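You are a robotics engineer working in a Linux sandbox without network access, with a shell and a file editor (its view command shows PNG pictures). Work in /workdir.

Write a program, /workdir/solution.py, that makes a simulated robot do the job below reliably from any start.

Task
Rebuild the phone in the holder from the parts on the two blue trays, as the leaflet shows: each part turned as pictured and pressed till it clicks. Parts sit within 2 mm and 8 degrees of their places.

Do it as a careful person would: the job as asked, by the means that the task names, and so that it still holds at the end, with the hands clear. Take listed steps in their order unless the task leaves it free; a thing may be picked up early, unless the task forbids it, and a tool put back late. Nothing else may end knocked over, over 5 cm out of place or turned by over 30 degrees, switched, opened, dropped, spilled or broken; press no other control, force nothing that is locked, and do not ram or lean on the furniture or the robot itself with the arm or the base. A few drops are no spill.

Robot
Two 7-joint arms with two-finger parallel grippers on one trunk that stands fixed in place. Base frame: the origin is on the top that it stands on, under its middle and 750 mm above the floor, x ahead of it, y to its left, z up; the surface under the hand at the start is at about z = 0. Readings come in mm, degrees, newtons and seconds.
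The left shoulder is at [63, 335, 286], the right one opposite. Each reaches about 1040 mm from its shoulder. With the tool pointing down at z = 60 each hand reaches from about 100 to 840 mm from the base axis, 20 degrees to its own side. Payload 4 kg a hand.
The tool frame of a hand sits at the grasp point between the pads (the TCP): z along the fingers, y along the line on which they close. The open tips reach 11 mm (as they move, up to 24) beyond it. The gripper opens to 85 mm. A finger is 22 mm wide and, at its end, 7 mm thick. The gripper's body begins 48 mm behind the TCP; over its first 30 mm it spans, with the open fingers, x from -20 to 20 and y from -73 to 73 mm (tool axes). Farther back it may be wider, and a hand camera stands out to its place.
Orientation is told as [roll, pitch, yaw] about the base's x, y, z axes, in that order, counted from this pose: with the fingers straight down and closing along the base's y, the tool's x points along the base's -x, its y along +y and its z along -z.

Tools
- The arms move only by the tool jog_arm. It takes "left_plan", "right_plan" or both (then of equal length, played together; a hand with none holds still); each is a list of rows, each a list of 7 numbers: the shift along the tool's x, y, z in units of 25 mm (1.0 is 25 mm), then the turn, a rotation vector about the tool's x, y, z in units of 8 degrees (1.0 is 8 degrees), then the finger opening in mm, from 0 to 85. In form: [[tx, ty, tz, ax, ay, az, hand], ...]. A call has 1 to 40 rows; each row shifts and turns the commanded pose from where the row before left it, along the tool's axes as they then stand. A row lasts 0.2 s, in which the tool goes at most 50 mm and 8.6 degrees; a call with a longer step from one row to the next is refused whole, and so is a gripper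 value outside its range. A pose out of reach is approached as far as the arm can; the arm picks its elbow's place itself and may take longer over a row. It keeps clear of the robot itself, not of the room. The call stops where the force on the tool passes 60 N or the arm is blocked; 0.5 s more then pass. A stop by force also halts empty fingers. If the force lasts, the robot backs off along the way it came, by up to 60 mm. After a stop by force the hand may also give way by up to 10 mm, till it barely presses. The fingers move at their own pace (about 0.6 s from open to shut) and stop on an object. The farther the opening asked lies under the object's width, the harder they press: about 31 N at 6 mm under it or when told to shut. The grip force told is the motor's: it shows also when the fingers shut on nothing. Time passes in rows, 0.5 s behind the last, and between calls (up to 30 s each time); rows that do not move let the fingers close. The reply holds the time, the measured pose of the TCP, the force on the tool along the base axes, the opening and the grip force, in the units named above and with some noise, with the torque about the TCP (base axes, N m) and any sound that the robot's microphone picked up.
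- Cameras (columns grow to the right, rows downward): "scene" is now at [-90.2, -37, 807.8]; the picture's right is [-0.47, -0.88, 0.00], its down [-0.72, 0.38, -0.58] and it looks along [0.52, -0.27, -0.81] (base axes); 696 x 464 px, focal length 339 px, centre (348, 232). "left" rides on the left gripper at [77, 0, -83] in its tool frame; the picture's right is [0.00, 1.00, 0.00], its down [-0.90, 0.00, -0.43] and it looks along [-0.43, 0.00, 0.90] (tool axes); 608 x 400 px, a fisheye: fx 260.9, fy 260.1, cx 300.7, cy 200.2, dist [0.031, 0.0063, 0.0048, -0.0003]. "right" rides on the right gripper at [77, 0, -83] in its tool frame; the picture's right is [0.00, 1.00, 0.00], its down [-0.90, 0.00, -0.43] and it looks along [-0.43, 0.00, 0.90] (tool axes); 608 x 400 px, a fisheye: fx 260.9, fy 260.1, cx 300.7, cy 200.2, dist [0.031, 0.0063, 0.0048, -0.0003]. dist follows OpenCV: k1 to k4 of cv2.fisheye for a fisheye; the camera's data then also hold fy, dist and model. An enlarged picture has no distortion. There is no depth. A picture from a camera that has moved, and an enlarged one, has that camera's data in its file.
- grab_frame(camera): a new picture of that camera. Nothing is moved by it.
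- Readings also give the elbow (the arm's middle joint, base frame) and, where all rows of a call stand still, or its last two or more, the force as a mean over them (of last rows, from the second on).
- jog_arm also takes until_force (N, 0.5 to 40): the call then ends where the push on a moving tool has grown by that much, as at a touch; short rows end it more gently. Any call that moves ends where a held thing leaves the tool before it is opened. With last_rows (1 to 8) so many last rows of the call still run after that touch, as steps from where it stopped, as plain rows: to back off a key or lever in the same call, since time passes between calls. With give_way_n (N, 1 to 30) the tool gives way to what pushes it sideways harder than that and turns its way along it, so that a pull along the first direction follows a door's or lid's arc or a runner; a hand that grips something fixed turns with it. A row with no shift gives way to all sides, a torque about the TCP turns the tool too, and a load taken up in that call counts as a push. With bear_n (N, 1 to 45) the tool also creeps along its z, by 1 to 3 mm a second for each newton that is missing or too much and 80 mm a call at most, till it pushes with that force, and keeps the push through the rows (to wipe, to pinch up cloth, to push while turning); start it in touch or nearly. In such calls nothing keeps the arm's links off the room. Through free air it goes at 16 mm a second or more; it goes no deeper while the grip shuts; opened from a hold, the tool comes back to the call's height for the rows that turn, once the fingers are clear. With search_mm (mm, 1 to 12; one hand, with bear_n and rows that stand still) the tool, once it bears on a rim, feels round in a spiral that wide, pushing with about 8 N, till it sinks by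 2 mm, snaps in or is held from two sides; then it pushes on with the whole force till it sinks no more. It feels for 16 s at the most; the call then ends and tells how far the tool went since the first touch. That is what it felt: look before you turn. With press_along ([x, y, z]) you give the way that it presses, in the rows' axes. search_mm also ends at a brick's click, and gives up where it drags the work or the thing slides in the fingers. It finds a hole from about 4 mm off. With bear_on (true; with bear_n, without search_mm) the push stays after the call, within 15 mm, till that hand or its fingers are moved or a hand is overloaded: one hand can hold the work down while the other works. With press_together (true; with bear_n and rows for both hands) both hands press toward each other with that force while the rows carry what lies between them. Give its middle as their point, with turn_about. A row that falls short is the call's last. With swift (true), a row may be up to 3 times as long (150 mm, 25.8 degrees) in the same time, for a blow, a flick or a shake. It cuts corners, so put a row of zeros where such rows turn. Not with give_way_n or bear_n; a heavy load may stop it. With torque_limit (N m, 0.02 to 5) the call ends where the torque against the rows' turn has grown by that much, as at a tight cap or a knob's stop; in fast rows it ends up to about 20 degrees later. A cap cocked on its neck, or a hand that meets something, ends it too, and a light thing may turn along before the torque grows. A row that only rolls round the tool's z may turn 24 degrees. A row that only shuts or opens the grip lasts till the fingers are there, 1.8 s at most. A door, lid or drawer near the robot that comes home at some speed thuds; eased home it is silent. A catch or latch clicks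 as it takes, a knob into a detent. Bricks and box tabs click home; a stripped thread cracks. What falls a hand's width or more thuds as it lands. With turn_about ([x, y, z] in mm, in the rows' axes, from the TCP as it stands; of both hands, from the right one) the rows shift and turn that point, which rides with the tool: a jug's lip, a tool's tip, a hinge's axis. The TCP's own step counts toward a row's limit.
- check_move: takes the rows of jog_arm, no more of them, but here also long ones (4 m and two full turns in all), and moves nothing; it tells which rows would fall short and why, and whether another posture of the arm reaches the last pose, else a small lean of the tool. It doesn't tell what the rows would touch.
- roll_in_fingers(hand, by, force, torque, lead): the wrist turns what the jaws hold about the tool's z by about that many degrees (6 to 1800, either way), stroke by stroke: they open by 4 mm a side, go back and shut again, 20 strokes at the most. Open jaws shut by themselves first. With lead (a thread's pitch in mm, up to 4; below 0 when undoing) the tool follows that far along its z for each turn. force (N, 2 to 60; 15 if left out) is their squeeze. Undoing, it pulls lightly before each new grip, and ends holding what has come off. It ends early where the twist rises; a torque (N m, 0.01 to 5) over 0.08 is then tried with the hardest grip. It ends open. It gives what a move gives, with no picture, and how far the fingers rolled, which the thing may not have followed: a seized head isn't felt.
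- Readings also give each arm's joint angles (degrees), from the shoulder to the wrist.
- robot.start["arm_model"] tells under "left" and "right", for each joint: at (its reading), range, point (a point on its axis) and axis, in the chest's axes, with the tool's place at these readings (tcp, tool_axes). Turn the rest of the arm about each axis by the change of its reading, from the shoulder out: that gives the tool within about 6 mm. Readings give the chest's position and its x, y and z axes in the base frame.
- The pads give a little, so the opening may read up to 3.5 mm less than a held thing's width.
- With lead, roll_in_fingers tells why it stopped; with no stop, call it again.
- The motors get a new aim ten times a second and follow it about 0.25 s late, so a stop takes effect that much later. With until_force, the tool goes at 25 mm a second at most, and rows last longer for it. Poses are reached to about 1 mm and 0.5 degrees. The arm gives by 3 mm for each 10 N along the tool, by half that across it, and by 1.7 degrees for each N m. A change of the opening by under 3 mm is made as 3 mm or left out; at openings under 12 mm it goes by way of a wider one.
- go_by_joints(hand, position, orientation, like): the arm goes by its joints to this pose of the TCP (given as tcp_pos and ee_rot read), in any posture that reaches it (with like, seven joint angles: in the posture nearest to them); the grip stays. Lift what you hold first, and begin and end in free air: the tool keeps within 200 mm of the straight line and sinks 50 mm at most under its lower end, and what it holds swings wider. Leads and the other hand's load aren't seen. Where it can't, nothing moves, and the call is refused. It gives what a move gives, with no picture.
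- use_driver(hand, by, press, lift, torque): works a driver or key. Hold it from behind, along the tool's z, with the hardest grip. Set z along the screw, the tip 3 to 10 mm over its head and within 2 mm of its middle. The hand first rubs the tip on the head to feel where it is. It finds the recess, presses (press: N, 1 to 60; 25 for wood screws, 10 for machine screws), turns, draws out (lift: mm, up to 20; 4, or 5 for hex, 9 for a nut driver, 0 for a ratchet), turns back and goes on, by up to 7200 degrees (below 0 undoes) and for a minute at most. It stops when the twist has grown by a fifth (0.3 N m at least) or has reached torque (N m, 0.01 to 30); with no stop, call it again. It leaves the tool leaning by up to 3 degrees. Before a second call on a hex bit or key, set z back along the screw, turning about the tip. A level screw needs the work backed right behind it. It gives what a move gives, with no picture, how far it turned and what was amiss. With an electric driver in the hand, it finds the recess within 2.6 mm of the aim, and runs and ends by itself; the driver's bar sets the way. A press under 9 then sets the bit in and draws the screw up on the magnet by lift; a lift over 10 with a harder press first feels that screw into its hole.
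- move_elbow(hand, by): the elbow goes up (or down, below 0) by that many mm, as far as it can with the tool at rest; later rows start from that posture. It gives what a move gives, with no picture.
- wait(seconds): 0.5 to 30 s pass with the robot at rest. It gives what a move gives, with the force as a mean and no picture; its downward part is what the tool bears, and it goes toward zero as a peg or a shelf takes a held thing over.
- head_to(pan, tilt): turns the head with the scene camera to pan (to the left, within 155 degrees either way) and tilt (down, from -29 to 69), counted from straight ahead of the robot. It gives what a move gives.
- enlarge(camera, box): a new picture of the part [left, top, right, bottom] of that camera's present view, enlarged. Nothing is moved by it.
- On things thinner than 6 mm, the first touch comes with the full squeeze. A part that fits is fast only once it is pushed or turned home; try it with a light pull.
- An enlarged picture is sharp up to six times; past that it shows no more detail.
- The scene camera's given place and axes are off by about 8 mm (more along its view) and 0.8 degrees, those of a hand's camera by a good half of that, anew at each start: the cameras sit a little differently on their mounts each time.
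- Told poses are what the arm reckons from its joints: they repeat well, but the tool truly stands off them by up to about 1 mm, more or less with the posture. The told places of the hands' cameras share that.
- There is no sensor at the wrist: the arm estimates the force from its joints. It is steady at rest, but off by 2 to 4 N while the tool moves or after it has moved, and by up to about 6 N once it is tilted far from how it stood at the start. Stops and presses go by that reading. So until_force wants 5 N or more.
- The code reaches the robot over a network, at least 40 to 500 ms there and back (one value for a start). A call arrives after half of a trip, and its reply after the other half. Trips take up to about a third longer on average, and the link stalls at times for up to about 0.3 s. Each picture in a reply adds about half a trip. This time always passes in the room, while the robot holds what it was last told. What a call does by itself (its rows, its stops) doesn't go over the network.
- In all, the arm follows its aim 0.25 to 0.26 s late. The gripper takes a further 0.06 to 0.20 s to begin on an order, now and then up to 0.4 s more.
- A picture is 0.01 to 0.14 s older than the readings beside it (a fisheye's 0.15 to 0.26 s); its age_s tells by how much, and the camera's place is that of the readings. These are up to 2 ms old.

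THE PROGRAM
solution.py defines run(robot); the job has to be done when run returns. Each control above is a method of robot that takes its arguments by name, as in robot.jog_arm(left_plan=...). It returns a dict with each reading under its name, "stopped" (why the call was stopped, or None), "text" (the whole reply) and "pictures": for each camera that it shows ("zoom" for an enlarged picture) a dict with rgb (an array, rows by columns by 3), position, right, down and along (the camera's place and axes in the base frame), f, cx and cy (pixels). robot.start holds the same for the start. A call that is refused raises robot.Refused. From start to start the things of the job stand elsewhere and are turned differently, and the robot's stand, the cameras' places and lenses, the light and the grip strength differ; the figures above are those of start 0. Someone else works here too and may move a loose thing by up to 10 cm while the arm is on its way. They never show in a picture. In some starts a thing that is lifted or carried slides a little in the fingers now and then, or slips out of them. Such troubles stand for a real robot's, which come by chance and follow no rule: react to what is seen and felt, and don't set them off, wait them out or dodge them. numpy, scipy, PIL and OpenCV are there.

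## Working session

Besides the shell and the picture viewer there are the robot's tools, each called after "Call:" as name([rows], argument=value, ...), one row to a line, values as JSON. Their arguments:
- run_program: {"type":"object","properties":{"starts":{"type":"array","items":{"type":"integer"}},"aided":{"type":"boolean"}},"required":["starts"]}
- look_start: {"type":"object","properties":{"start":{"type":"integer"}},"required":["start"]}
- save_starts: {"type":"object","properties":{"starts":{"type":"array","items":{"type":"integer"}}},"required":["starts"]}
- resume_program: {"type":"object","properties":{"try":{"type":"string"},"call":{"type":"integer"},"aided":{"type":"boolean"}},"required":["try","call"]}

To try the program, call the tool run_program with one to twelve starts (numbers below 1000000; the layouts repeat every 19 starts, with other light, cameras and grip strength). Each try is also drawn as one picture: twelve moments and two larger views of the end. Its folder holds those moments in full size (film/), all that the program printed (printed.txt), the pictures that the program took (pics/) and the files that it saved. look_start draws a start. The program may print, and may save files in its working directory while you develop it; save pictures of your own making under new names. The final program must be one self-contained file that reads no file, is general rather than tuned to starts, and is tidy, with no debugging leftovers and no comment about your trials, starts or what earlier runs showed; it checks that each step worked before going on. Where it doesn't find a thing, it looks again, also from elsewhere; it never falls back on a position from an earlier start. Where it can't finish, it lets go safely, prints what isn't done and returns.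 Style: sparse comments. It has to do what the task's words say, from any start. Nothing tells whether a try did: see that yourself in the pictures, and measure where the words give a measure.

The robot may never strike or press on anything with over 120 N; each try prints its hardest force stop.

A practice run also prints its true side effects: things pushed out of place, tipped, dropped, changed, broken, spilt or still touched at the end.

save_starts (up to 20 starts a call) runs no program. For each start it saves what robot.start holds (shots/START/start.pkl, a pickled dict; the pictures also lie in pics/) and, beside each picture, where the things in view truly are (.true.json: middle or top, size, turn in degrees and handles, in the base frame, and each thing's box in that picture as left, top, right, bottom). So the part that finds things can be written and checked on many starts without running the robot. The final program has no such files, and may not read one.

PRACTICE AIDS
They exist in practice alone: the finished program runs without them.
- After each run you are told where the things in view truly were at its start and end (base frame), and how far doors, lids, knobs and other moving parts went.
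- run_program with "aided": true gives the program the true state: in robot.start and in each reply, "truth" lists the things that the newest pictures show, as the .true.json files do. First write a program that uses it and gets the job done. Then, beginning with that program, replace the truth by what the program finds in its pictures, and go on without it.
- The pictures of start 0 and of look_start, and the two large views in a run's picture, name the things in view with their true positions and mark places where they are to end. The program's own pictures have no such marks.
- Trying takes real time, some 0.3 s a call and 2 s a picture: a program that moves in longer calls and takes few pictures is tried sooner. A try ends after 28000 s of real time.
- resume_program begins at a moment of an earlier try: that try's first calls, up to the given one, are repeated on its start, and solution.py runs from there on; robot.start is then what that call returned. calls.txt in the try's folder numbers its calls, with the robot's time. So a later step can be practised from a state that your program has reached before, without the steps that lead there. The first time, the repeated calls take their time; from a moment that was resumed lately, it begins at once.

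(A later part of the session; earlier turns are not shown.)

```bash
cd /workdir; cat src/a_geom.py src/b_model.py
```

```text
"""Rebuilds the phone in the holder from the parts on the two blue trays, in the leaflet's order."""
from collections import Counter
from contextlib import suppress
from dataclasses import dataclass
from itertools import product

import cv2
import numpy as np
from scipy.fft import irfft2, next_fast_len, rfft2
from scipy.spatial.distance import cdist
from scipy.spatial.transform import Rotation


# Poses are 4 x 4 matrices, in millimetres and degrees.

def turn(vector):
    return cv2.Rodrigues(np.radians(np.asarray(vector, float)))[0]


def turn_of(matrix):
    return Rotation.from_matrix(matrix[:3, :3]).as_rotvec(degrees=True)


def pose(position=(0, 0, 0), axes=None, yaw=0.0):
    out = np.eye(4)
    out[:3, :3] = turn([0, 0, yaw]) if axes is None else axes
    out[:3, 3] = position
    return out


def inverse(a):
    return pose(-a[:3, :3].T @ a[:3, 3], a[:3, :3].T)


def apply(a, points):
    return np.asarray(points, float) @ a[:3, :3].T + a[:3, 3]


def nudged(a, step):
    """The pose shifted along and turned about its own axes."""
    return a @ pose(step[:3], turn(step[3:]))


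def difference(a, b):
    d = inverse(a) @ b
    return np.r_[d[:3, 3], turn_of(d)]


def raised(a, height):
    return pose((0, 0, height)) @ a


def at_height(a, z):
    return raised(a, z - a[2, 3])


def bearing(vector):
    return float(np.degrees(np.arctan2(vector[1], vector[0])))


def yaw_of(a):
    return bearing(a[:2, 0])


def levelled(a, z=None):
    return pose((a[0, 3], a[1, 3], a[2, 3] if z is None else z), yaw=yaw_of(a))


def tilt_of(a):
    return float(np.degrees(np.arccos(np.clip(abs(a[2, 2]), 0, 1))))


def wrapped(angle, period=360):
    return (angle + period / 2) % period - period / 2


def square_up(axes):
    u, _, v = np.linalg.svd(np.asarray(axes, float))
    return u @ v


def on_level(place, eye, z):
    """The pose moved along the line of sight to that height."""
    line = place[:3, 3] - eye
    return pose(line * (z - place[2, 3]) / line[2]) @ place


def turned_like(place, like, period):
    """Of the poses that look the same, the one that is turned most like the given one."""
    apart = yaw_of(inverse(place) @ like)
    return place @ pose(yaw=apart - wrapped(apart, period) if period else apart)
# The things, each as slabs of one colour: x to the phone's right, y to its top, z up from the foot.

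def slab(x, y, w, h, corner, low, high=None, fillet=0.0):
    return x, y, w, h, corner, low, low if high is None else high, fillet


def disc(x, y, diameter, low, high=None, fillet=0.0):
    return slab(x, y, diameter, diameter, diameter / 2, low, high, fillet)


def rib(x0, y0, x1, y1):
    return slab((x0 + x1) / 2, (y0 + y1) / 2, x1 - x0 or 1.2, y1 - y0 or 1.2, 0, FLOOR, RIM, 0.9)


FLOOR, RIM = 17.6, 19.6
FAINT = 0.08
EDGE_NOISE = 0.25
PLATE = slab(0, 0, 81.5, 166, 0.8, 11.8)
TABS = [slab(x, 0, 23, 20.4, 0, 0, 5.3) for x in (-52.5, 52.5)]
CLAMPS = [slab(0, y, 43.5, 15, 1, 12, 18, 0.55) for y in (-72.2, 72.2)]
SCREWS = [disc(x, y, 6.15, 20.25) for x in (-12, 12) for y in (-73, 73)]
RIBS = [
    rib(-24.5, 60.5, -2.5, 60.5), rib(1.5, 58.4, 11.5, 58.4), rib(15.5, 58.9, 23.5, 58.9),
    rib(1.5, 47.6, 11.5, 47.6), rib(15.5, 47.1, 23.5, 47.1),
    rib(-26.45, 47.5, -26.45, 58.5), rib(-0.5, 47.5, -0.5, 58.5), rib(13.5, 49, 13.5, 57), rib(25.45, 49, 25.45, 57),
    rib(-25, 45.45, 25, 45.45), rib(-26.95, 13.5, -26.95, 43.5), rib(26.95, 13.5, 26.95, 43.5),
    rib(-26.5, 11.45, 25.5, 11.45), rib(-14.45, -38.5, -14.45, 9.5), rib(-26.5, -16.55, -16.5, -16.55),
    rib(-26, -24.6, -17, -24.6), rib(-26, -37.5, -17, -37.5), rib(27.4, -38.5, 27.4, 9.5),
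    rib(-24.5, -40.55, 25.5, -40.55), rib(-26.45, -57.5, -26.45, -42.5), rib(6, -57.5, 6, -42.5),
    rib(26.45, -57.5, 26.45, -42.5), rib(-24.5, -59.5, 4, -59.5), rib(8, -59.5, 24.5, -59.5)]
FRAME = [PLATE, slab(0, 0, 59, 127, 10.5, RIM), *CLAMPS, *SCREWS, *RIBS]
RELIEF = [slab(*PLATE[:5], 0, 11.8), slab(0, 0, 59, 127, 10.5, FLOOR), *TABS, *CLAMPS, *SCREWS, *RIBS,
          *[s for side in (-1, 1) for s in (rib(side * 28.9, -56, side * 28.9, 56), disc(side * 53.7, 0, 10, 5.3, 8),
                                            rib(-22, side * 62.9, 22, side * 62.9))]]
SLABS = {
    "earpiece": [slab(0, 0, 11.95, 8.95, 1.3, 0.2, 4.55, 0.35), slab(0, 0, 9, 5.5, 1.1, 4.55)],
    "front camera": [slab(0, 0, 9.85, 9.85, 0.9, 0.2, 4.5, 0.3), slab(0, 0, 7.5, 7.5, 0.8, 4.6, 5.05),
                     disc(0, 0, 4.1, 5.25)],
    "rear camera": [slab(0, 0, 23.9, 12.8, 1.6, 0.2, 4.55, 0.35), slab(0, 0, 22.35, 11.35, 1.1, 4.85),
                    disc(-5.5, 0, 8.3, 6.35), disc(-5.5, 0, 6.55, 6.35), slab(6.5, 0, 7, 7, 0, 4.95),
                    disc(6.5, 0, 5.65, 5.75), disc(6.5, 0, 4.4, 5.75)],
    "main board": [slab(0, 0, 52, 32, 2.1, 1, 2.05, 0.1), slab(-10, 5, 24.8, 15.8, 1, 2.1),
                   slab(-10, 5, 22.85, 13.8, 0.4, 2.1), slab(12.9, 4, 14.9, 18, 0.5, 2.1, 3.25, 0.3),
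                   slab(12.9, 4, 11.7, 14.1, 0, 3.35), disc(-23, 12.5, 3.9, 2.1), disc(23, -12.5, 3.9, 2.1)],
    "shield can": [slab(0, 0, 23.9, 14.9, 1.05, 0.1, 2.35, 0.3), slab(0, 0, 20, 11, 1.1, 2.45),
                   *[disc(x, y, 1, 2.45) for x in (-7, 7) for y in (-3, 3)]],
    "charging board": [slab(0, 0, 30.4, 16.95, 1.55, 1, 2, 0.15), slab(10.4, -7.95, 9, 8, 1.2, 2.4, 5.1, 1.3),
                       disc(-7, -3.5, 4.05, 2, 3.1), slab(6.25, 4.85, 8.5, 0.6, 0, 2.05),
                       slab(6.25, 3.15, 8.5, 0.6, 0, 2.05)],
    "loudspeaker": [slab(0, 0, 18.4, 17, 2.1, 0.1, 5, 0.55), slab(0, -2, 13.9, 9.4, 1.1, 5.2),
                    slab(0, 6.2, 12, 2.5, 0, 5.15)],
    "vibration motor": [disc(0, 0, 10.95, 0.1, 3.95, 0.85), disc(0, 0, 8.5, 4.15)],
    "sim reader": [slab(0, 0, 11.9, 25.9, 0.8, 0.1, 2.5, 0.2), slab(0, 0, 11.25, 25.3, 0.7, 3.35),
                   *[slab(0, y, 7.1, 7.6, 0, 3.5) for y in (-6.3, 6.3)]],
    "slim battery": [slab(0, 0, 38.9, 49.5, 1.3, 0, 5.1, 0.5), slab(0, 23.15, 39, 3.1, 0, 5.1),
                     slab(14.1, -11.2, 9, 12, 0, 5.1), slab(-12, -17.6, 8, 8, 0, 5.1)],
    "flex strip": [slab(0, 0, 12.1, 57.5, 0, 3.08, 3.4), *[slab(0, y, 12.1, 5, 0, 3.45) for y in (-31.25, 31.25)]],
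    "port bracket": [slab(0, 0, 29.9, 10.85, 1.6, 4, 5, 0.2), *[slab(x, 0, 6, 3, 0, 5.05) for x in (-7, 7)]],
    "board cover": [slab(0, 0, 51.1, 31.05, 1.7, 4, 5, 0.3), *[slab(x, 0, 16, 22, 0, 5.15) for x in (-12, 12)],
                    *[slab(x, 0, 10.1, 3.1, 0, 5.15) for x in (-12, 12)]],
    "teal back cover": [slab(0, 0, 60.1, 127.8, 10.5, 0, 5.9, 2.65), slab(-12, 51, 24.6, 12.9, 5, 6.35),
                        disc(5.4, 51.1, 3.85, 6.3)],
}
LEGS = {
    "main board": [slab(0, 0, 49.6, 29.6, 0, 0, 1)],
    "charging board": [slab(0, 0, 28.8, 15.2, 0, 0, 1)],
    "flex strip": [slab(0, y, 12.6, 5, 0, 0, 3.1) for y in (-31.25, 31.25)],
    "port bracket": [slab(x, 0, 2, 10.85, 0, 0, 4) for x in (-14, 14)],
    "board cover": [slab(x, 0, 2, 31, 0, 0, 4) for x in (-24.5, 24.5)],
}
PALETTE = {"black": (15, 16, 16), "slate": (34, 36, 38), "silver": (75, 76, 70), "gold": (78, 64, 30),
           "red": (62, 18, 15), "pink": (73, 53, 41), "green": (20, 42, 25), "teal": (13, 56, 51),
           "yellow": (106, 82, 12), "orange": (88, 52, 21), "cream": (120, 115, 82), "olive": (40, 36, 25)}
COLOURS = {
    "earpiece": "silver black", "front camera": "gold black silver",
    "rear camera": "silver black silver black olive silver black",
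    "main board": "black gold black silver pink gold gold", "shield can": "silver silver black black black black",
    "charging board": "green silver gold gold gold", "loudspeaker": "black slate red",
    "vibration motor": "red silver", "sim reader": "silver silver gold gold",
    "slim battery": "silver yellow green slate", "flex strip": "orange silver silver",
    "port bracket": "silver black black", "board cover": "black slate slate gold gold",
    "teal back cover": "teal slate cream"}

# The finger pads, wide open, as the hand's camera sees them: x along the tool's y, y along its z.
PADS = [s for side in (-1, 1) for s in (slab(side * 46.35, -19.6, 6.7, 34.4, 0, -11, 11),
                                        slab(side * 47.15, -19.6, 5.1, 34.4, 0, 11.01))]
TRAY, FOOT, PROUD = 5.4, 13.0, 1.0


def fingers(opening):
    return [s for side in (-1, 1) for s in (slab(0, side * (opening / 2 + 3.6), 22, 7.2, 0, 2, 37.5),
                                            slab(0, side * (opening / 2 + 12), 13, 14, 0, 6, 60),
                                            slab(0, side * (opening / 2 + 12), 30, 22, 0, 34, 70))]


class Aspect:
    """A part with one of its faces up: turned by swing about its x or y axis. On its side, its foot is toward y."""

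    def __init__(self, name, period, swing=0, axis=0):
        slabs, legs, colours = SLABS[name], LEGS.get(name, []), COLOURS[name].split()
        self.period, self.swing = 360 if swing == 90 else period, swing
        _, _, length, breadth, self.corner, *_ = slabs[0]
        rim = max(high for _, _, w, h, _, _, high, _ in slabs if w > 0.93 * length and h > 0.93 * breadth)
        axes = turn([swing, 0, 0]) @ turn([0, 0, 180 + 90 * axis if swing == 90 else 0])
        *self.size, self.rim = np.abs(axes @ [length, breadth, rim])
        self.size = np.array(self.size)
        frame = pose([0, 0, self.rim / 2] - axes @ [0, 0, rim / 2], axes)
        colours += ["silver" if name == "port bracket" else "black"] * len(legs)
        self.whole = Shape(slabs + legs, 0.5, colours, True, frame)
        self.shape = self.whole if swing else Shape(slabs, 0.5, colours[:len(slabs)])
        self.top = self.rim if swing else float(self.shape.high.max())
        self.sole = np.array([(*xy, 0) for xy in product(*[np.linspace(-1, 1, 7) * (half - 0.3 * self.corner)
                                                            for half in self.size / 2])])

    def doubt(self, *spread):
        return [*spread[:5], spread[5] if self.period else 0.01]


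@dataclass(eq=False)
class Part:
    name: str
    home: tuple     # its tray, and its pedestal's place there
    seat: tuple     # the middle of its foot in the phone
    symmetry: int   # the turn after which it looks the same; 0 if round
    grips: tuple    # those with room in the phone: the axis along which the fingers close, the shift across
    bite: float     # the height of the fingertips over its foot
    button: tuple = (0, 0)

    def __post_init__(self):
        self.aspect = Aspect(self.name, self.symmetry)
        sides = [axis for axis in (0, 1)[:1 + (self.symmetry >= 180)] if self.size[1 - axis] < 19]
        self.aspects = [self.aspect, Aspect(self.name, self.symmetry, 180),
                        *(Aspect(self.name, self.symmetry, 90, axis) for axis in sides)]
        under = SLABS[self.name][0][5]
        self.pedestal = slab(*self.home[1:], *0.7 * self.size, 0, TRAY, FOOT + (under if under > 2 else 0))
        self.place = None
        self.failures, self.taken_for = Counter(), []

    def __getattr__(self, name):
        return getattr(self.aspect, name)

    def slabs_at(self, x, y, z):
        return [np.add(s, (x, y, 0, 0, 0, z, z, 0)) for s in SLABS[self.name]]

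    def spare_grips(self):
        """The ways to take it when it lies badly."""
        if self.swing == 90:
            return [(0, 0)]
        if self.name == "flex strip" or not self.period:
            return self.grips
        grips = [(axis, shift) for axis in (0, 1) for shift in range(-48, 49, 4)
                 if self.size[axis] < 70 and abs(shift) <= self.size[1 - axis] / 2 - self.corner + 6]
        return [(axis, shift) for axis, shift in grips if self.name != "charging board" or axis == 0 or shift < -6]


def parts_in_order():
    return [
        Part("earpiece", (0, 0, 58), (6.5, 53, FLOOR), 180, ((1, 0),), 1.1),
        Part("front camera", (0, 60, 58), (19.5, 53, FLOOR), 90, ((1, 4.5),), 1.3),
        Part("rear camera", (0, -62, 58), (-13.5, 53, FLOOR), 360, ((1, 0),), 1.5),
        Part("main board", (1, -80, 42), (0, 28.5, FLOOR), 360, ((0, 0),), -1.3, (-2, 0)),
        Part("shield can", (0, -62, 2), (-10, 33.5, RIM), 180, ((0, 0), (1, 0)), -1.5),
        Part("charging board", (0, 0, 2), (-10.35, -50, FLOOR), 360, ((0, 0),), -1.3, (-2, 0)),
        Part("loudspeaker", (0, 60, 2), (16.15, -50, FLOOR), 360, ((1, 1.5),), 1.5),
        Part("vibration motor", (0, 0, -54), (-21.5, -31, FLOOR), 0, ((0, 0),), 1.0),
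        Part("sim reader", (0, -62, -54), (-21.5, -2.5, FLOOR), 180, ((0, 0),), 0.3),
        Part("slim battery", (1, -2.5, 48), (6.5, -14.5, FLOOR), 360, ((0, 3),), 2.0),
        Part("flex strip", (1, -2.5, -42), (-4, -15, RIM), 180, ((0, 29), (0, -29)), 0.3),
        Part("port bracket", (0, 60, -54), (-10.35, -48, RIM), 180, ((0, 0),), 1.7),
        Part("board cover", (1, -80, -42), (0, 28.5, RIM), 180, ((0, 0), (1, 0)), 1.7),
        Part("teal back cover", (1, 78, 4), (0, 0, RIM), 360, ((0, 0),), 0.5)]


class Tray:
    def __init__(self, width, parts):
        self.parts = parts
        self.plate = slab(0, 0, width, 186, 8.5, 0, TRAY, 1.3)
        self.shape = Shape([self.plate] + [part.pedestal for part in parts], 1.5)
        self.place = None

    def home(self, part):
        return self.place @ pose((*part.home[1:], FOOT))

    def holds(self, part):
        return self.place is None or not part.swing and np.linalg.norm(difference(self.home(part), part.place)[:3]) < 4

    def laden(self):
        return [self.plate] + [s for part in self.parts for s in (
            part.pedestal, *(part.slabs_at(*part.home[1:], FOOT) if self.holds(part) else ()))]

    def move(self, place):
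        riders = [part for part in self.parts if self.holds(part)]
        self.place = levelled(place, 0)
        for part in riders:
            part.place = self.home(part)
```

```bash
cd /workdir; cat src/c_vision.py
```

```text
# Seeing

class View:
    """A picture with its camera's pose: the told one, unless a better one is known."""

    def __init__(self, picture, camera=None, screens=()):
        self.rgb, self.screens = picture["rgb"], screens
        axes = square_up(np.array([picture["right"], picture["down"], picture["along"]]).T)
        self.camera = pose(picture["position"], axes) if camera is None else camera
        self.focal = np.array([picture["f"], picture.get("fy", picture["f"])])
        self.centre = np.array([picture["cx"], picture["cy"]]) - 0.5
        self.dist = picture["dist"] if picture.get("model") == "fisheye" else None
        self.size = np.array(self.rgb.shape[1::-1])
        self.tone = cv2.GaussianBlur(np.sqrt(self.rgb.astype(np.float32) + 6), (0, 0), 0.9)
        self.fresh = np.ones(self.rgb.shape[:2], np.float32)

    def discount(self, shape, place):
        """Marks a known thing's edges, so that they count little for another's."""
        for pixel in np.rint(Edges(self, shape, place, 0).pixels).astype(int).tolist():
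            cv2.circle(self.fresh, pixel, round(0.7 * self.focal[0] / self.camera[2, 3]), 0.3, -1)

    def project(self, points, camera=None):
        p = apply(inverse(self.camera if camera is None else camera), points)
        if self.dist is None:
            return p[..., :2] / np.maximum(p[..., 2:], 1) * self.focal + self.centre
        radius = np.maximum(np.linalg.norm(p[..., :2], axis=-1, keepdims=True), 1e-9)
        angle = np.arctan2(radius, p[..., 2:])
        bent = angle * (1 + sum(k * angle ** (2 * i + 2) for i, k in enumerate(self.dist)))
        return p[..., :2] / radius * bent * self.focal + self.centre

    def inside(self, pixels, margin=1):
        return ((pixels >= margin) & (pixels <= self.size - 1 - margin)).all(-1)

    def scale(self, point):
        return self.focal[0] / max(apply(inverse(self.camera), point)[2], 1)

    @staticmethod
    def sample(image, pixels):
        pixels = pixels.astype(np.float32)
        return cv2.remap(image, pixels[..., 0], pixels[..., 1], cv2.INTER_LINEAR, borderMode=cv2.BORDER_REPLICATE)

    def grain(self, middle, size, cell):
        """On the level plane through middle: two layers for how the edges run, six for how the colours rise."""
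        steps = (np.arange(size) - size // 2) * cell
        x, y = np.meshgrid(middle[0] + steps, middle[1] + steps)
        pixels = self.project(np.dstack([x, y, np.full_like(x, middle[2])]))
        blur = 0.4 * cell * self.scale(middle)
        image = self.sample(cv2.GaussianBlur(self.tone, (0, 0), blur) if blur > 0.6 else self.tone, pixels)
        gx, gy = (cv2.Sobel(image, cv2.CV_32F, *order, scale=1 / 8) for order in ((1, 0), (0, 1)))
        energy = (gx * gx + gy * gy).sum(2)
        valid = cv2.erode(self.inside(pixels).astype(np.uint8), np.ones((5, 5))) * self.sample(self.fresh, pixels) ** 0.5
        gx, gy = (g * (valid / np.sqrt(energy + cv2.blur(energy, (7, 7)) + FAINT ** 2))[..., None] for g in (gx, gy))
        layers = np.dstack([(gx * gx - gy * gy).sum(2), 2 * (gx * gy).sum(2), gx, gy])
        return cv2.GaussianBlur(layers, (0, 0), 0.6).transpose(2, 0, 1)


class Shape:
    """Points round a thing's slabs. It shows their outlines; if wired, also their creases and upright edges."""

    def __init__(self, slabs, spacing=0.8, colours=(), wired=False, frame=np.eye(4)):
        self.slabs, self.spacing, self.wired, self.frame = np.array(slabs, float), spacing, wired, frame
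        rows = []
        for index, (x, y, w, h, corner, low, high, fillet) in enumerate(self.slabs):
            core = np.array([w / 2 - corner, h / 2 - corner])
            for quarter, signs in enumerate(((1, 1), (-1, 1), (-1, -1), (1, -1))):
                normal = np.round([np.cos(quarter * np.pi / 2), np.sin(quarter * np.pi / 2)])
                half = core[1 - quarter % 2] - (0 if corner else 0.3)
                count = int(round(2 * half / spacing)) if half > 0.4 else 0
                for along in (np.arange(count) + 0.5) / max(count, 1) * 2 * half - half:
                    point = normal * [w / 2, h / 2] + along * normal[::-1]
                    rows.append([x + point[0], y + point[1], *normal, low, high, fillet, index])
                count = int(round(corner * np.pi / 2 / spacing))
                for angle in (quarter + (np.arange(count) + 0.5) / max(count, 1)) * np.pi / 2:
                    normal = np.array([np.cos(angle), np.sin(angle)])
                    point = core * signs + corner * normal
                    rows.append([x + point[0], y + point[1], *normal, low, high, fillet, index])
        rows = np.array(rows)
        self.xy, self.normal, self.low, self.high, self.fillet = rows[:, :2], rows[:, 2:4], *rows[:, 4:7].T
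        self.slab = rows[:, 7].astype(int)
        self.radius = np.linalg.norm(self.xy, axis=1).max()
        self.level = np.median(apply(frame, np.c_[self.xy, self.high if frame[2, 2] > 0 else self.low])[:, 2])
        self.contrast = np.zeros((2, len(rows), 3))
        if colours:
            tones = np.sqrt(np.array([(np.nan,) * 3] + [PALETTE[colour] for colour in colours]) + 6)
            for below, nearness in enumerate((100 + self.slabs[:, 6], 100 - self.slabs[:, 5])):
                outside, inside = (np.c_[np.ones(len(rows)), (self.distance(self.xy + way * self.normal) < 0)
                                         * (nearness + np.arange(len(slabs)) / 1000)].argmax(1) for way in (0.2, -0.2))
                step = np.nan_to_num(tones[outside] - tones[inside]) * (1 - 2 * below)
                self.contrast[below] = step / (np.linalg.norm(step, axis=1, keepdims=True) + 1e-6)

    def edges(self, eye):
        """What shows from eye: points, their tangents, and the colour steps across them."""
        eye = apply(inverse(self.frame), eye)
        outward, upward = ((eye[:2] - self.xy) * self.normal).sum(1), eye[2] - self.high
        near, above, below = outward > 0, upward > 0, eye[2] < self.low
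        thick = self.high - self.low
        creased = near & self.wired & (thick > 2)
        upper = np.where(thick > 0.05, (near != above) | creased, above)
        lower = (thick > 0.05) & ((near != below) | creased)
        slant = np.where(near == above, 0.7, np.abs([upward, outward]) / np.hypot(outward, upward))
        inset, sunk = self.fillet * (1 - slant)
        points = [np.c_[self.xy - inset[:, None] * self.normal, self.high - sunk][upper], np.c_[self.xy, self.low][lower]]
        source = np.r_[np.flatnonzero(upper), np.flatnonzero(lower)]
        tangents = np.c_[self.normal[source, ::-1] * [-1, 1], np.zeros(len(source))]
        contrast = (self.contrast[0] * above[:, None] + self.contrast[1] * below[:, None])[source]
        if self.wired:
            body = np.flatnonzero(self.slab == 0)
            for index in body[near[body] != np.roll(near[body], 1)]:
                heights = np.arange(self.low[index] + 0.3, self.high[index] - 0.3, self.spacing)
                points.append(np.c_[np.tile(self.xy[index], (len(heights), 1)), heights])
                source = np.r_[source, np.full(len(heights), index)]
        points, extra = np.vstack(points), len(source) - len(tangents)
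        tangents, contrast = np.r_[tangents, np.tile([0, 0, 1], (extra, 1))], np.r_[contrast, np.zeros((extra, 3))]
        seen = ~self.hides(points, eye, -0.05, self.slab[source])
        return apply(self.frame, points[seen]), tangents[seen] @ self.frame[:3, :3].T, contrast[seen]

    def template(self, axes, eye, top, size, cell):
        """The edges as View.grain would show them, turned by axes about the point top."""
        points, tangents, contrast = self.edges(eye @ axes + top)
        flatten = np.c_[np.eye(2), -eye[:2] / eye[2]] @ axes
        column, row = np.rint(flatten @ (points - top).T / cell).astype(int) % size
        x, y = flatten @ tangents.T
        length = np.hypot(x, y) + 1e-6
        run = np.array([y * y - x * x, -2 * x * y]) / length ** 2
        weight = 1 - 0.8 * self.wired * np.average(run, axis=1, weights=length) @ run
        layers = [*run * length]
        if contrast.any():
            layers += [*1.5 * contrast.T * y, *-1.5 * contrast.T * x]
        template = [np.bincount(row * size + column, layer * weight / (weight @ length), size * size) for layer in layers]
        return np.array(template, np.float32).reshape(-1, size, size)

    def distance(self, points):
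        """From each point to each slab, seen from above."""
        middle, half, corner = self.slabs[:, :2], self.slabs[:, 2:4] / 2, self.slabs[:, 4]
        beyond = np.abs(points[:, None, :2] - middle) - half + corner[:, None]
        return np.linalg.norm(beyond.clip(0), axis=2) + beyond.max(2).clip(None, 0) - corner

    def height(self, points, margin):
        """The top of the highest slab within margin of each point."""
        return np.where(self.distance(points) < margin, self.slabs[:, 6], -np.inf).max(1)

    def hides(self, points, eye, grow=0.0, own=None):
        """Which points lie behind one of the solid slabs; own names the slab that each point is on."""
        hidden = np.zeros(len(points), bool)
        for index, (x, y, w, h, corner, low, high, fillet) in enumerate(self.slabs):
            if high - low > 0.3:
                half = np.array([w, h]) / 2 + grow - 0.2 * corner
                ends = np.array([[*([x, y] - half), low], [*([x, y] + half), high + grow - 0.3 * fillet]])
                with np.errstate(divide="ignore", invalid="ignore"):
                    hits = (ends[:, None] - points) / (eye - points)
                behind = hits.min(0).max(1).clip(1e-3) < hits.max(0).min(1)
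                hidden |= behind if own is None else behind & (own != index)
        return hidden


class Edges:
    """The brightness and colour steps across a shape's outlines in one view."""

    def __init__(self, view, shape, place, reach, screens=()):
        eye = view.camera[:3, 3]
        points, tangents, contrast = shape.edges(apply(inverse(place), eye))
        pixels = view.project(apply(place, points))
        seen = view.inside(pixels, 4)
        for screen, screen_place, grow in (*view.screens, *screens):
            back = inverse(screen_place)
            seen &= ~screen.hides(apply(back @ place, points), apply(back, eye), grow)
        self.view, self.points, self.pixels = view, points[seen], pixels[seen]
        self.scale = view.scale(place[:3, 3])
        self.count = int(seen.sum())
        if not self.count:
            return
        along = (view.project(apply(place, self.points + 0.1 * tangents[seen])) - self.pixels) / (0.1 * self.scale)
        self.length = np.linalg.norm(along, axis=1) + 1e-6
        along /= self.length[:, None]
        self.across = along[:, ::-1] * [-1, 1]
        self.span = int(reach * self.scale) + 3
        steps = np.arange(-self.span - 1, self.span + 2)
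        grid = self.pixels[:, None] + steps[:, None] * self.across[:, None]
        side = max(1.0, 0.2 * self.scale)
        profile = sum(view.sample(view.tone, grid + k * side * along[:, None]) for k in (-1, 0, 1)) / 3
        step, self.coloured = (profile[:, 2:] - profile[:, :-2]) / 2, contrast[seen].any(1)
        self.step = np.where(self.coloured[:, None], (step * contrast[seen, None]).sum(2).clip(0),
                             np.linalg.norm(step, axis=2))

    def shift(self, place, camera=None):
        """How far each point moves across its outline, in pixels."""
        return ((self.view.project(apply(place, self.points), camera) - self.pixels) * self.across).sum(1)

    def slope(self, place):
        here = self.shift(place)
        return np.array([self.shift(nudged(place, 0.01 * unit)) - here for unit in np.eye(6)]).T / 0.01

    def nearest(self, expected, window):
        """The best step near each expected offset, and how clear it is."""
        step = self.step
        offsets = np.arange(1, step.shape[1] - 1) - self.span
        peak = (step[:, 1:-1] >= step[:, :-2]) & (step[:, 1:-1] > step[:, 2:])
        closeness = np.exp(-0.5 * ((offsets - expected[:, None]) / window) ** 2)
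        best = np.argmax(peak * np.sqrt(step[:, 1:-1]) * closeness, axis=1)
        rows = np.arange(self.count)
        a, b, c = step[rows, best], step[rows, best + 1], step[rows, best + 2]
        found = offsets[best] + np.clip((a - c) / np.minimum(2 * (a - 2 * b + c), -1e-6), -0.5, 0.5)
        return found, peak[rows, best] * b ** 2 / (b ** 2 + FAINT ** 2)


@dataclass
class Sighting:
    place: np.ndarray
    share: float    # of its edges that the pictures bear out
    count: int
    merit: float = 0.0


def share(sighting):
    return sighting.share


def rank(find):
    return find[0]


def vote(edge_sets, shape, place, reach, swing):
    """The shift and turn in the thing's own plane that puts most of its outline on steps."""
    cell = max(0.2, 1.2 / max(e.scale for e in edge_sets), reach / 12)
    shifts = np.arange(-int(reach / cell), int(reach / cell) + 1) * cell
    angle = np.degrees(cell / shape.radius)
    yaws = np.arange(-int(swing / angle), int(swing / angle) + 1) * angle
    grid = np.stack(np.meshgrid(shifts, shifts, yaws), -1).reshape(-1, 3)
    score = np.zeros(len(grid))
    for e in edge_sets:
        some = slice(None, None, 1 + e.count // 300)
        strength = e.step[some] / (e.step[some] + 2 * FAINT)
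        strength = cv2.GaussianBlur(strength, (0, 1), max(0.5, 0.4 * cell * e.scale))
        strength -= 0.7 * cv2.GaussianBlur(strength, (0, 1), max(3, 2 * cell * e.scale))
        index = np.rint(grid @ e.slope(place)[some][:, [0, 1, 5]].T).astype(int) + e.span
        score += strength[np.arange(len(strength)), index.clip(0, 2 * e.span)].sum(1) * some.step
    x, y, yaw = grid[np.argmax(score)]
    return nudged(place, [x, y, 0, 0, 0, yaw])


def fit(views, shape, guess, doubt, reach=0.0, swing=0.0, screens=(), windows=(0.5, 0.3, 0.2)):
    """Refines a pose. doubt is the spread allowed round the guess along and about each of its axes."""
    def edges(at, width):
        return [e for e in (Edges(v, shape, at, width, screens) for v in views) if e.count]

    place = guess
    while reach > 0.4:
        sets = edges(place, 1.5 * reach + np.radians(swing) * shape.radius)
        if sets:
            place = vote(sets, shape, place, reach, swing)
        reach, swing = (reach / 4, swing / 3) if reach > 2 else (0, 0)
    for window in windows:
        sets = edges(place, 2 * window)
        if not sets:
            return Sighting(place, 0.0, 0)
        for _ in range(4):
            matrix = np.diag(1 / np.square(doubt))
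            pull = -matrix @ difference(guess, place)
            agreement = []
            for e in sets:
                width = max(window * e.scale, 5 * window)
                here = e.shift(place)
                found, clear = e.nearest(here, width)
                miss = found - here
                agreement.append(clear * np.clip(1 - (miss / (1.5 * width)) ** 2, 0, 1) ** 2)
                slope = e.slope(place)
                weight = agreement[-1] / (EDGE_NOISE * max(e.scale, 5)) ** 2
                matrix += slope.T * weight @ slope
                pull += slope.T @ (weight * miss)
            place = nudged(place, np.linalg.solve(matrix, pull))
    return judged(place, sets, agreement)


def judged(place, sets, agreement):
    """The merit of a find rests on its weakest side and on its coloured marks as well."""
    agreement = np.concatenate([a * e.view.sample(e.view.fresh, e.pixels[None])[0] for a, e in zip(agreement, sets)])
    length = np.concatenate([e.length for e in sets])
    marks = length * np.concatenate([e.coloured for e in sets])
    outward = np.vstack([e.across * np.sign(((e.pixels - e.pixels.mean(0)) * e.across).sum(1))[:, None] for e in sets])
    sides = (np.array([turn([0, 0, angle])[0, :2] for angle in range(0, 360, 30)]) @ outward.T).clip(0) ** 6 * length
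    overall, weakest = np.average(agreement, weights=length), (sides @ agreement / (sides.sum(1) + 1)).min()
    merit = (overall + weakest) / 2 + 0.4 * marks @ (agreement - 0.4) / (marks.sum() + 10)
    return Sighting(place, overall, len(length), merit)


def candidates(views, shape, middle, reach, attitudes, count=1, depth=0.0, cell=None):
    """Poses within reach of middle where the edges run as the shape's do. Two views tell the height as well."""
    cell = cell or float(np.clip(shape.radius / 18, 0.8 / views[0].scale(middle), 2))
    top = np.array([0, 0, shape.level])
    margin, cells = int(shape.radius / cell) + 3, int(reach / cell)
    size = next_fast_len(2 * (margin + cells) + 1, real=True)
    inner = slice(size // 2 - cells, size // 2 + cells + 1)
    spectra = [rfft2(view.grain(middle + top, size, cell)) for view in views]
    eyes = [view.camera[:3, 3] - middle - top for view in views]
    parallax = eyes[0][:2] / eyes[0][2] - eyes[-1][:2] / eyes[-1][2]
    rises = np.linspace(-depth, depth, 41)
    shifts = np.rint(np.outer(rises, parallax) / cell).astype(int)
    span = np.abs(shifts).max()
    line = np.zeros((2 * span + 1, 2 * span + 1), np.uint8)
    line[span + shifts[:, 1], span + shifts[:, 0]] = 1
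    line = cv2.dilate(np.pad(line, 1), cv2.getStructuringElement(cv2.MORPH_CROSS, (3, 3))) if depth else line

    def scores(axes):
        templates = (rfft2(shape.template(axes, eye, top, size, cell)).conj() for eye in eyes)
        return [irfft2((t * spectrum[:len(t)]).sum(0), (size, size)) for t, spectrum in zip(templates, spectra)]

    best = np.full((2 * cells + 1,) * 2, -1.0, np.float32)
    best_turn = np.zeros(best.shape, int)
    for index, axes in enumerate(attitudes):
        maps = scores(axes)
        score = (maps[0] + cv2.dilate(maps[-1], line))[inner, inner] / 2
        best_turn[score > best] = index
        best = np.maximum(best, score)
    found = []
    for _ in range(count):
        row, column = np.unravel_index(np.argmax(best), best.shape)
        axes = attitudes[best_turn[row, column]]
        along = (shifts + [column, row] + inner.start).clip(0, size - 1)
        rise = rises[np.argmax(scores(axes)[-1][along[:, 1], along[:, 0]])]
        spot = np.r_[(np.array([column, row]) - cells) * cell, 0]
        spot += (eyes[0] - spot) * rise / eyes[0][2]
        found.append((float(best[row, column]), pose(middle + top + spot - axes @ top, axes)))
        cv2.circle(best, (int(column), int(row)), margin // 3, -1, -1)
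    return found


def turns(yaws, steepest=0.0, step=1.0):
    """Each of the yaws at each tilt up to the steepest."""
    steps = np.arange(-int(steepest / step), int(steepest / step) + 1) * step
    tilts = [turn([x, y, 0]) for x in steps for y in steps if np.hypot(x, y) <= steepest]
    return [tilt @ turn([0, 0, yaw]) for tilt in tilts for yaw in yaws]


def recognise(views, aspect, spot, reach):
    """Where a part may lie in this aspect, however it leans: poses with their merits, the best first."""
    shape, period = aspect.whole, aspect.period
    steepest = min(31 if aspect.swing else 46, np.degrees(np.arctan(14 / aspect.size.min())) + 9)
    rough = turns(np.arange(0, period or 1, 7.5), steepest, 11 if steepest < 30 else 15)
    slight = turns((-4, -2, 0, 2, 4) if period else [0], 12, 4)

    def fitted(guess):
        """The two views may be a little at odds, so each judges the fit by itself."""
        place = fit(views, shape, guess, aspect.doubt(3, 3, 3, 8, 8, 5), windows=(1, 0.7, 0.5, 0.3)).place
        each = [fit([view], shape, place, aspect.doubt(1, 1, 1, 2, 2, 1), 1.3) for view in views]
        middle = np.mean([seen.place[:3, 3] for seen in each], 0)
        return np.mean([seen.merit for seen in each]), pose(middle, place[:3, :3])

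    found = []
    for _, place in candidates(views, shape, spot, reach, rough, 4, 15, max(0.9, shape.radius / 16)):
        near, cell = [place[:3, :3] @ nudge for nudge in slight], max(0.4, shape.radius / 36)
        found.append(fitted(candidates(views, shape, place[:3, 3], 3 + shape.radius / 13, near, 1, 5, cell)[0][1]))
    found.sort(key=rank, reverse=True)
    top, angle = pose((0, 0, aspect.top)), min(9, 250 / shape.radius)
    for size in (1, 0.5) * int(found[0][0] > 0.25):
        steps = np.vstack([np.eye(6)[2:5], -np.eye(6)[2:5]]) * size * [0, 0, 3, angle, angle, 0]
        guesses = [levelled(found[0][1] @ top), *(nudged(found[0][1] @ top, step) for step in steps)]
        found[0] = max(found[0], *(fitted(guess @ inverse(top)) for guess in guesses), key=rank)
    return found
```

```bash
cd /workdir; cat src/d_arm.py
```

```text
# Moving

DOWN = np.diag([-1.0, 1.0, -1.0])
PAD = 11.0
ROOM = 118.0
WRIST = (0, 0, -300)
MAST = np.linspace([-20, 0, 0], [-50, 0, 800], 16)
SPARE = np.array([[8, 8, 8, 18, 8, 8, 8], [-8, -8, -8, -1.2, -8, -8, -8]])
LANDING = np.diag(np.repeat([0.3, 0.15], 3) ** 2)


class Trouble(Exception):
    """A step went wrong and may be tried again."""


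class Lost(Exception):
    """The job can't go on."""


def tip_length(opening):
    """The fingertips swing on an arc, so their reach beyond the TCP changes with the opening."""
    return np.sqrt(57.5 ** 2 - (opening / 2 - 5.5) ** 2) - 33.1


def tool_at(tips, opening):
    return tips @ pose((0, 0, -tip_length(opening)))


def backed(tool, height):
    """The tool moved up by that much, but not across its fingers."""
    up = np.array([0, 0, 1]) - tool[2, 1] * tool[:3, 1]
    return pose(up / up[2] * height) @ tool


class Chain:
    """An arm's kinematics, from the robot's own model."""

    def __init__(self, start, side):
        model = start["arm_model"][side]
        chest = pose(start["chest position"], square_up(np.array(start["chest axes"]).T))
        self.at = np.array(model["at"])
        self.limits = np.array(model["range"]).T + SPARE
        self.points = apply(chest, model["point"])
        self.axes = np.array(model["axis"]) @ chest[:3, :3].T
        self.axes /= np.linalg.norm(self.axes, axis=1, keepdims=True)
        self.tool = chest @ pose(model["tcp"], square_up(np.array(model["tool_axes"]).T))
        self.shoulder = self.points[1]

    def forward(self, joints):
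        carried, points, axes = np.eye(4), [], []
        for point, axis, change in zip(self.points, self.axes, joints - self.at):
            points.append(apply(carried, point))
            axes.append(carried[:3, :3] @ axis)
            spin = turn(axis * change)
            carried = carried @ pose(point - spin @ point, spin)
        return carried @ self.tool, np.array(points), np.array(axes)

    def follow(self, joints, target, free=np.ones(7), rounds=3):
        """The nearest joint angles for the target, or None."""
        for _ in range(rounds + 1):
            tool, points, axes = self.forward(joints)
            spin = cv2.Rodrigues(target[:3, :3] @ tool[:3, :3].T)[0].ravel()
            miss = np.r_[(target[:3, 3] - tool[:3, 3]) / 300, spin]
            if np.abs(miss).max() < 2e-3:
                return joints
            jacobian = np.c_[np.cross(axes, tool[:3, 3] - points) / 300, axes].T * free
            step = np.degrees(jacobian.T @ np.linalg.solve(jacobian @ jacobian.T + 1e-5 * np.eye(6), miss))
            joints = joints + step * min(1, 30 / np.abs(step).max())
        return None

    def posture(self, target):
        """Joint angles with the elbow straight up, or None."""
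        joints = np.array([0.0, 35, 0, 100, 0, 45, 0])
        wrist, elbow = apply(target, WRIST) - self.shoulder, self.forward(joints)[1][3] - self.shoulder
        joints[0] = wrapped(bearing(wrist) - bearing(elbow)) * self.axes[0, 2]
        joints[6] = difference(self.forward(joints)[0], target)[5]
        joints = self.follow(joints, target, np.array([1, 1, 0, 1, 1, 1, 1]), 20)
        return None if joints is None else wrapped(joints)

    def allows(self, joints):
        return joints is not None and (joints > self.limits[0]).all() and (joints < self.limits[1]).all()

    def skeleton(self, joints):
        tool, points, _ = self.forward(joints)
        corners = [points[1] * [1, 1, 0], points[1], points[3], points[5], apply(tool, [0, 0, -60])]
        return np.vstack([np.linspace(a, b, 8) for a, b in zip(corners, corners[1:])] + [apply(tool, [55, 0, -90])])

    def staging(self, place):
        """A pose well above this one, where the arm is free to turn."""
        wrist = (apply(place, WRIST) - self.shoulder)[:2]
        radius = np.linalg.norm(wrist)
        return pose((*wrist * (np.clip(radius, 250, 640) / radius - 1), max(0, 170 - place[2, 3]))) @ place

    def between(self, a, b, step=45, swing=8):
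        """Poses along the way from a to b, bent round the shoulder."""
        ends = [p[:3, 3] - self.shoulder for p in (a, b)]
        first, last = (np.array([np.hypot(*end[:2]), bearing(end), end[2]]) for end in ends)
        spin = difference(a, b)[3:]
        length = np.linalg.norm((last - first) * [1, np.radians(max(first[0], last[0])), 1])
        count = max(1, int(np.ceil(max(length / step, np.linalg.norm(spin) / swing))))
        poses = []
        for t in np.arange(1, count + 1) / count:
            radius, angle, height = first + t * (last - first)
            poses.append(pose(self.shoulder + turn([0, 0, angle]) @ [radius, 0, height], a[:3, :3] @ turn(t * spin)))
        return poses


class Arm:
    def __init__(self, robot, side):
        self.robot, self.side = robot, side
        self.outward = 1 if side == "left" else -1
        self.chain = Chain(robot.start, side)
        self.reply = robot.start
        self.opening = 85.0
        self.lookout = self.rest = self.tcp
        self.start_afresh()
        self.neighbour, self.front = None, np.inf
        self.levels = []
        self.clicked = False
        self.whole = View(robot.grab_frame(camera=side)["pictures"][side])
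        self.mount = inverse(self.tcp) @ self.whole.camera

    def reading(self, name):
        return np.array(self.reply[f"{self.side}_{name}"], float)

    @property
    def tcp(self):
        axes = Rotation.from_euler("xyz", self.reading("ee_rot"), degrees=True).as_matrix()
        return pose(self.reading("tcp_pos"), axes @ DOWN)

    @property
    def tips(self):
        return self.tcp @ pose((0, 0, tip_length(self.width)))

    @property
    def width(self):
        return float(self.reading("gripper_width"))

    @property
    def gripping(self):
        return self.opening > 0 and self.reading("gripper_force") > 5

    def reaches(self, targets, joints=None):
        """Whether the arm gets through the targets, clear of the other arm and with its elbow over the work."""
        here, joints = (self.aim, self.reading("joint angles")) if joints is None else (targets[0], joints)
        lane = max(self.outward * self.chain.shoulder[1], self.outward * self.rest[1, 3]) + 15
        for target in targets:
            if np.linalg.norm(difference(here, target)[3:]) > 135:
                return False
            for step in self.chain.between(here, target, 70, 15):
                joints = self.chain.follow(joints, step)
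                if not self.chain.allows(joints):
                    return False
                skeleton = self.chain.skeleton(joints)
                x, y, z = skeleton.T
                if ((self.outward * y[:20]).max() > lane or cdist(skeleton, self.neighbour).min() < ROOM
                        or ((x - 0.4 * z > self.front) & (z < 330)).any()):
                    return False
            here = target
        return True

    def start_afresh(self):
        """Rows count from the robot's commanded pose, which isn't told: sent is its estimate, spread the doubt."""
        self.aim = self.sent = self.tcp
        self.spread = LANDING

    def play(self, poses, **options):
        """Runs through the poses, one a row, and tells why it stopped, if it did."""
        for first in range(0, len(poses), 40):
            path = [self.sent] + poses[first:first + 40]
            rows = [[*map(float, difference(a, b) / np.repeat([25, 8], 3)), float(self.opening)]
                    for a, b in zip(path, path[1:])]
            self.reply = self.robot.jog_arm(**{f"{self.side}_plan": rows}, **options)
            back = inverse(path[-1]) @ self.sent
            carry = np.kron(np.eye(2), back[:3, :3])
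            carry[:3, 3:] = np.radians(np.cross(back[:3, 3], back[:3, :3].T).T)
            self.spread = carry @ self.spread @ carry.T + LANDING / 30
            self.aim = self.sent = path[-1]
            self.clicked |= any(word in self.reply["text"] for word in ("snap", "click"))
            if self.reply["stopped"]:
                return self.reply["stopped"]
        return None

    def go(self, *targets, step=45, swing=8):
        poses = [self.aim]
        for target in targets:
            poses += self.chain.between(poses[-1], target, step, swing)
        stopped = self.play(poses[1:] + poses[-1:])
        miss = difference(self.sent, self.tcp)
        if stopped or np.linalg.norm(miss[:3]) > 6:
            self.start_afresh()
            raise Trouble(f"the {self.side} arm didn't arrive ({stopped or 'it fell short'})")
        gain = self.spread @ np.linalg.inv(self.spread + LANDING)
        self.sent = nudged(self.sent, gain @ np.clip(miss, -1.5, 1.5))
        self.spread = self.spread - gain @ self.spread

    def settle(self, target, leeway, tries=12):
        """Each move ends a little off, so hop back until the readings are within leeway, in the tool's axes."""
        self.go(target)
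        for attempt in range(tries):
            if (np.abs(difference(target, self.tcp)[:3]) <= np.array(leeway) * (1 + attempt / tries)).all():
                return
            self.go(raised(target, 2.5), target)

    def swing_to(self, target):
        """Goes by the joints, to the posture with the elbow up; tells whether there was a way."""
        turned = Rotation.from_matrix(target[:3, :3] @ DOWN).as_euler("xyz", degrees=True)
        try:
            self.reply = self.robot.go_by_joints(hand=self.side, position=target[:3, 3].tolist(),
                                                 orientation=turned.tolist(), like=self.chain.posture(target).tolist())
        except self.robot.Refused:
            return False
        self.start_afresh()
        if self.reply["stopped"]:
            raise Trouble(f"the {self.side} arm didn't arrive ({self.reply['stopped']})")
        return True

    def rise(self, *targets, step=45):
        """Gets up into free air, where it doesn't matter if it falls a little short."""
        with suppress(Trouble):
            self.go(*targets, step=step)

    def travel(self, targets):
        """Goes to the first target, changing posture if the later ones need that; tells whether there was a way."""
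        high = [self.chain.staging(targets[0])] if self.aim[2, 3] > 150 else []
        if not self.reaches(high + targets):
            self.rise(self.chain.staging(self.aim))
            if not self.swing_to(self.chain.staging(targets[0])):
                return False
            high = []
        self.go(*high, targets[0])
        return True

    def retire(self, place):
        if np.linalg.norm(self.aim[:3, 3] - place[:3, 3]) > 10:
            if self.aim[2, 3] < 150:
                self.rise(at_height(self.aim, max(self.aim[2, 3], 70)), self.chain.staging(self.aim))
            if self.reaches([place]):
                self.go(place)
            elif not self.swing_to(place):
                self.rise(self.chain.staging(levelled(self.aim, 250) @ pose(axes=turn([180, 0, 0]))))
                if not self.swing_to(place):
                    raise Trouble(f"the {self.side} arm finds no way back")

    def grip(self, opening):
        self.opening = float(np.clip(opening, 0, 85))
        self.play([self.sent] * 2)

    def lower(self, depth, force, briskly=0.0):
        """Goes down until the push has grown by force; tells whether it did."""
        top = self.aim
        drops = np.r_[np.arange(briskly, 0, -4)[::-1], np.arange(max(briskly, 0) + 1, depth + 1)]
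        stopped = self.play([backed(top, -drop) for drop in drops], until_force=force)
        if stopped:
            self.aim = self.sent = backed(top, self.tcp[2, 3] - top[2, 3])
        return bool(stopped)

    def look(self, point, reach):
        """An enlarged picture of all within reach of point."""
        whole, camera = self.whole, self.tcp @ self.mount
        middle = whole.project(point, camera)
        half = np.clip(whole.focal[0] * np.arctan(reach / np.linalg.norm(point - camera[:3, 3])), 50, 195)
        middle = np.clip(middle, half, whole.size - half)
        box = np.rint(np.r_[middle - half, middle + half]).astype(int).tolist()
        screen = Shape(fingers(self.width), 30), self.tips @ pose(axes=DOWN), 0.8
        return View(self.robot.enlarge(camera=self.side, box=box)["pictures"]["zoom"], camera, [screen])

    def calibrate(self):
        """Finds how the camera sits on its mount from where it sees the open fingers."""
        self.grip(85)
        pads, frame = Shape(PADS, 0.5), pose((0, 0, tip_length(85)), np.roll(np.eye(3), 1, axis=0))
        view = self.look((self.tcp @ frame)[:3, 3], 68)
        view.camera, view.screens = inverse(frame) @ self.mount, ()
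        guesses = [candidates([view], pads, np.array([0, 0, z]), 25, [np.eye(3)], cell=0.5)[0]
                   for z in np.arange(-15, 15, 0.75)]
        guesses.sort(key=lambda guess: -guess[0])
        seen = max((fit([view], pads, place, [5, 5, 5, 0.4, 0.4, 0.4], 1) for _, place in guesses[:4]), key=share)
        if seen.share > 0.72:
            self.mount = frame @ inverse(seen.place) @ view.camera
        return seen.share > 0.72
```

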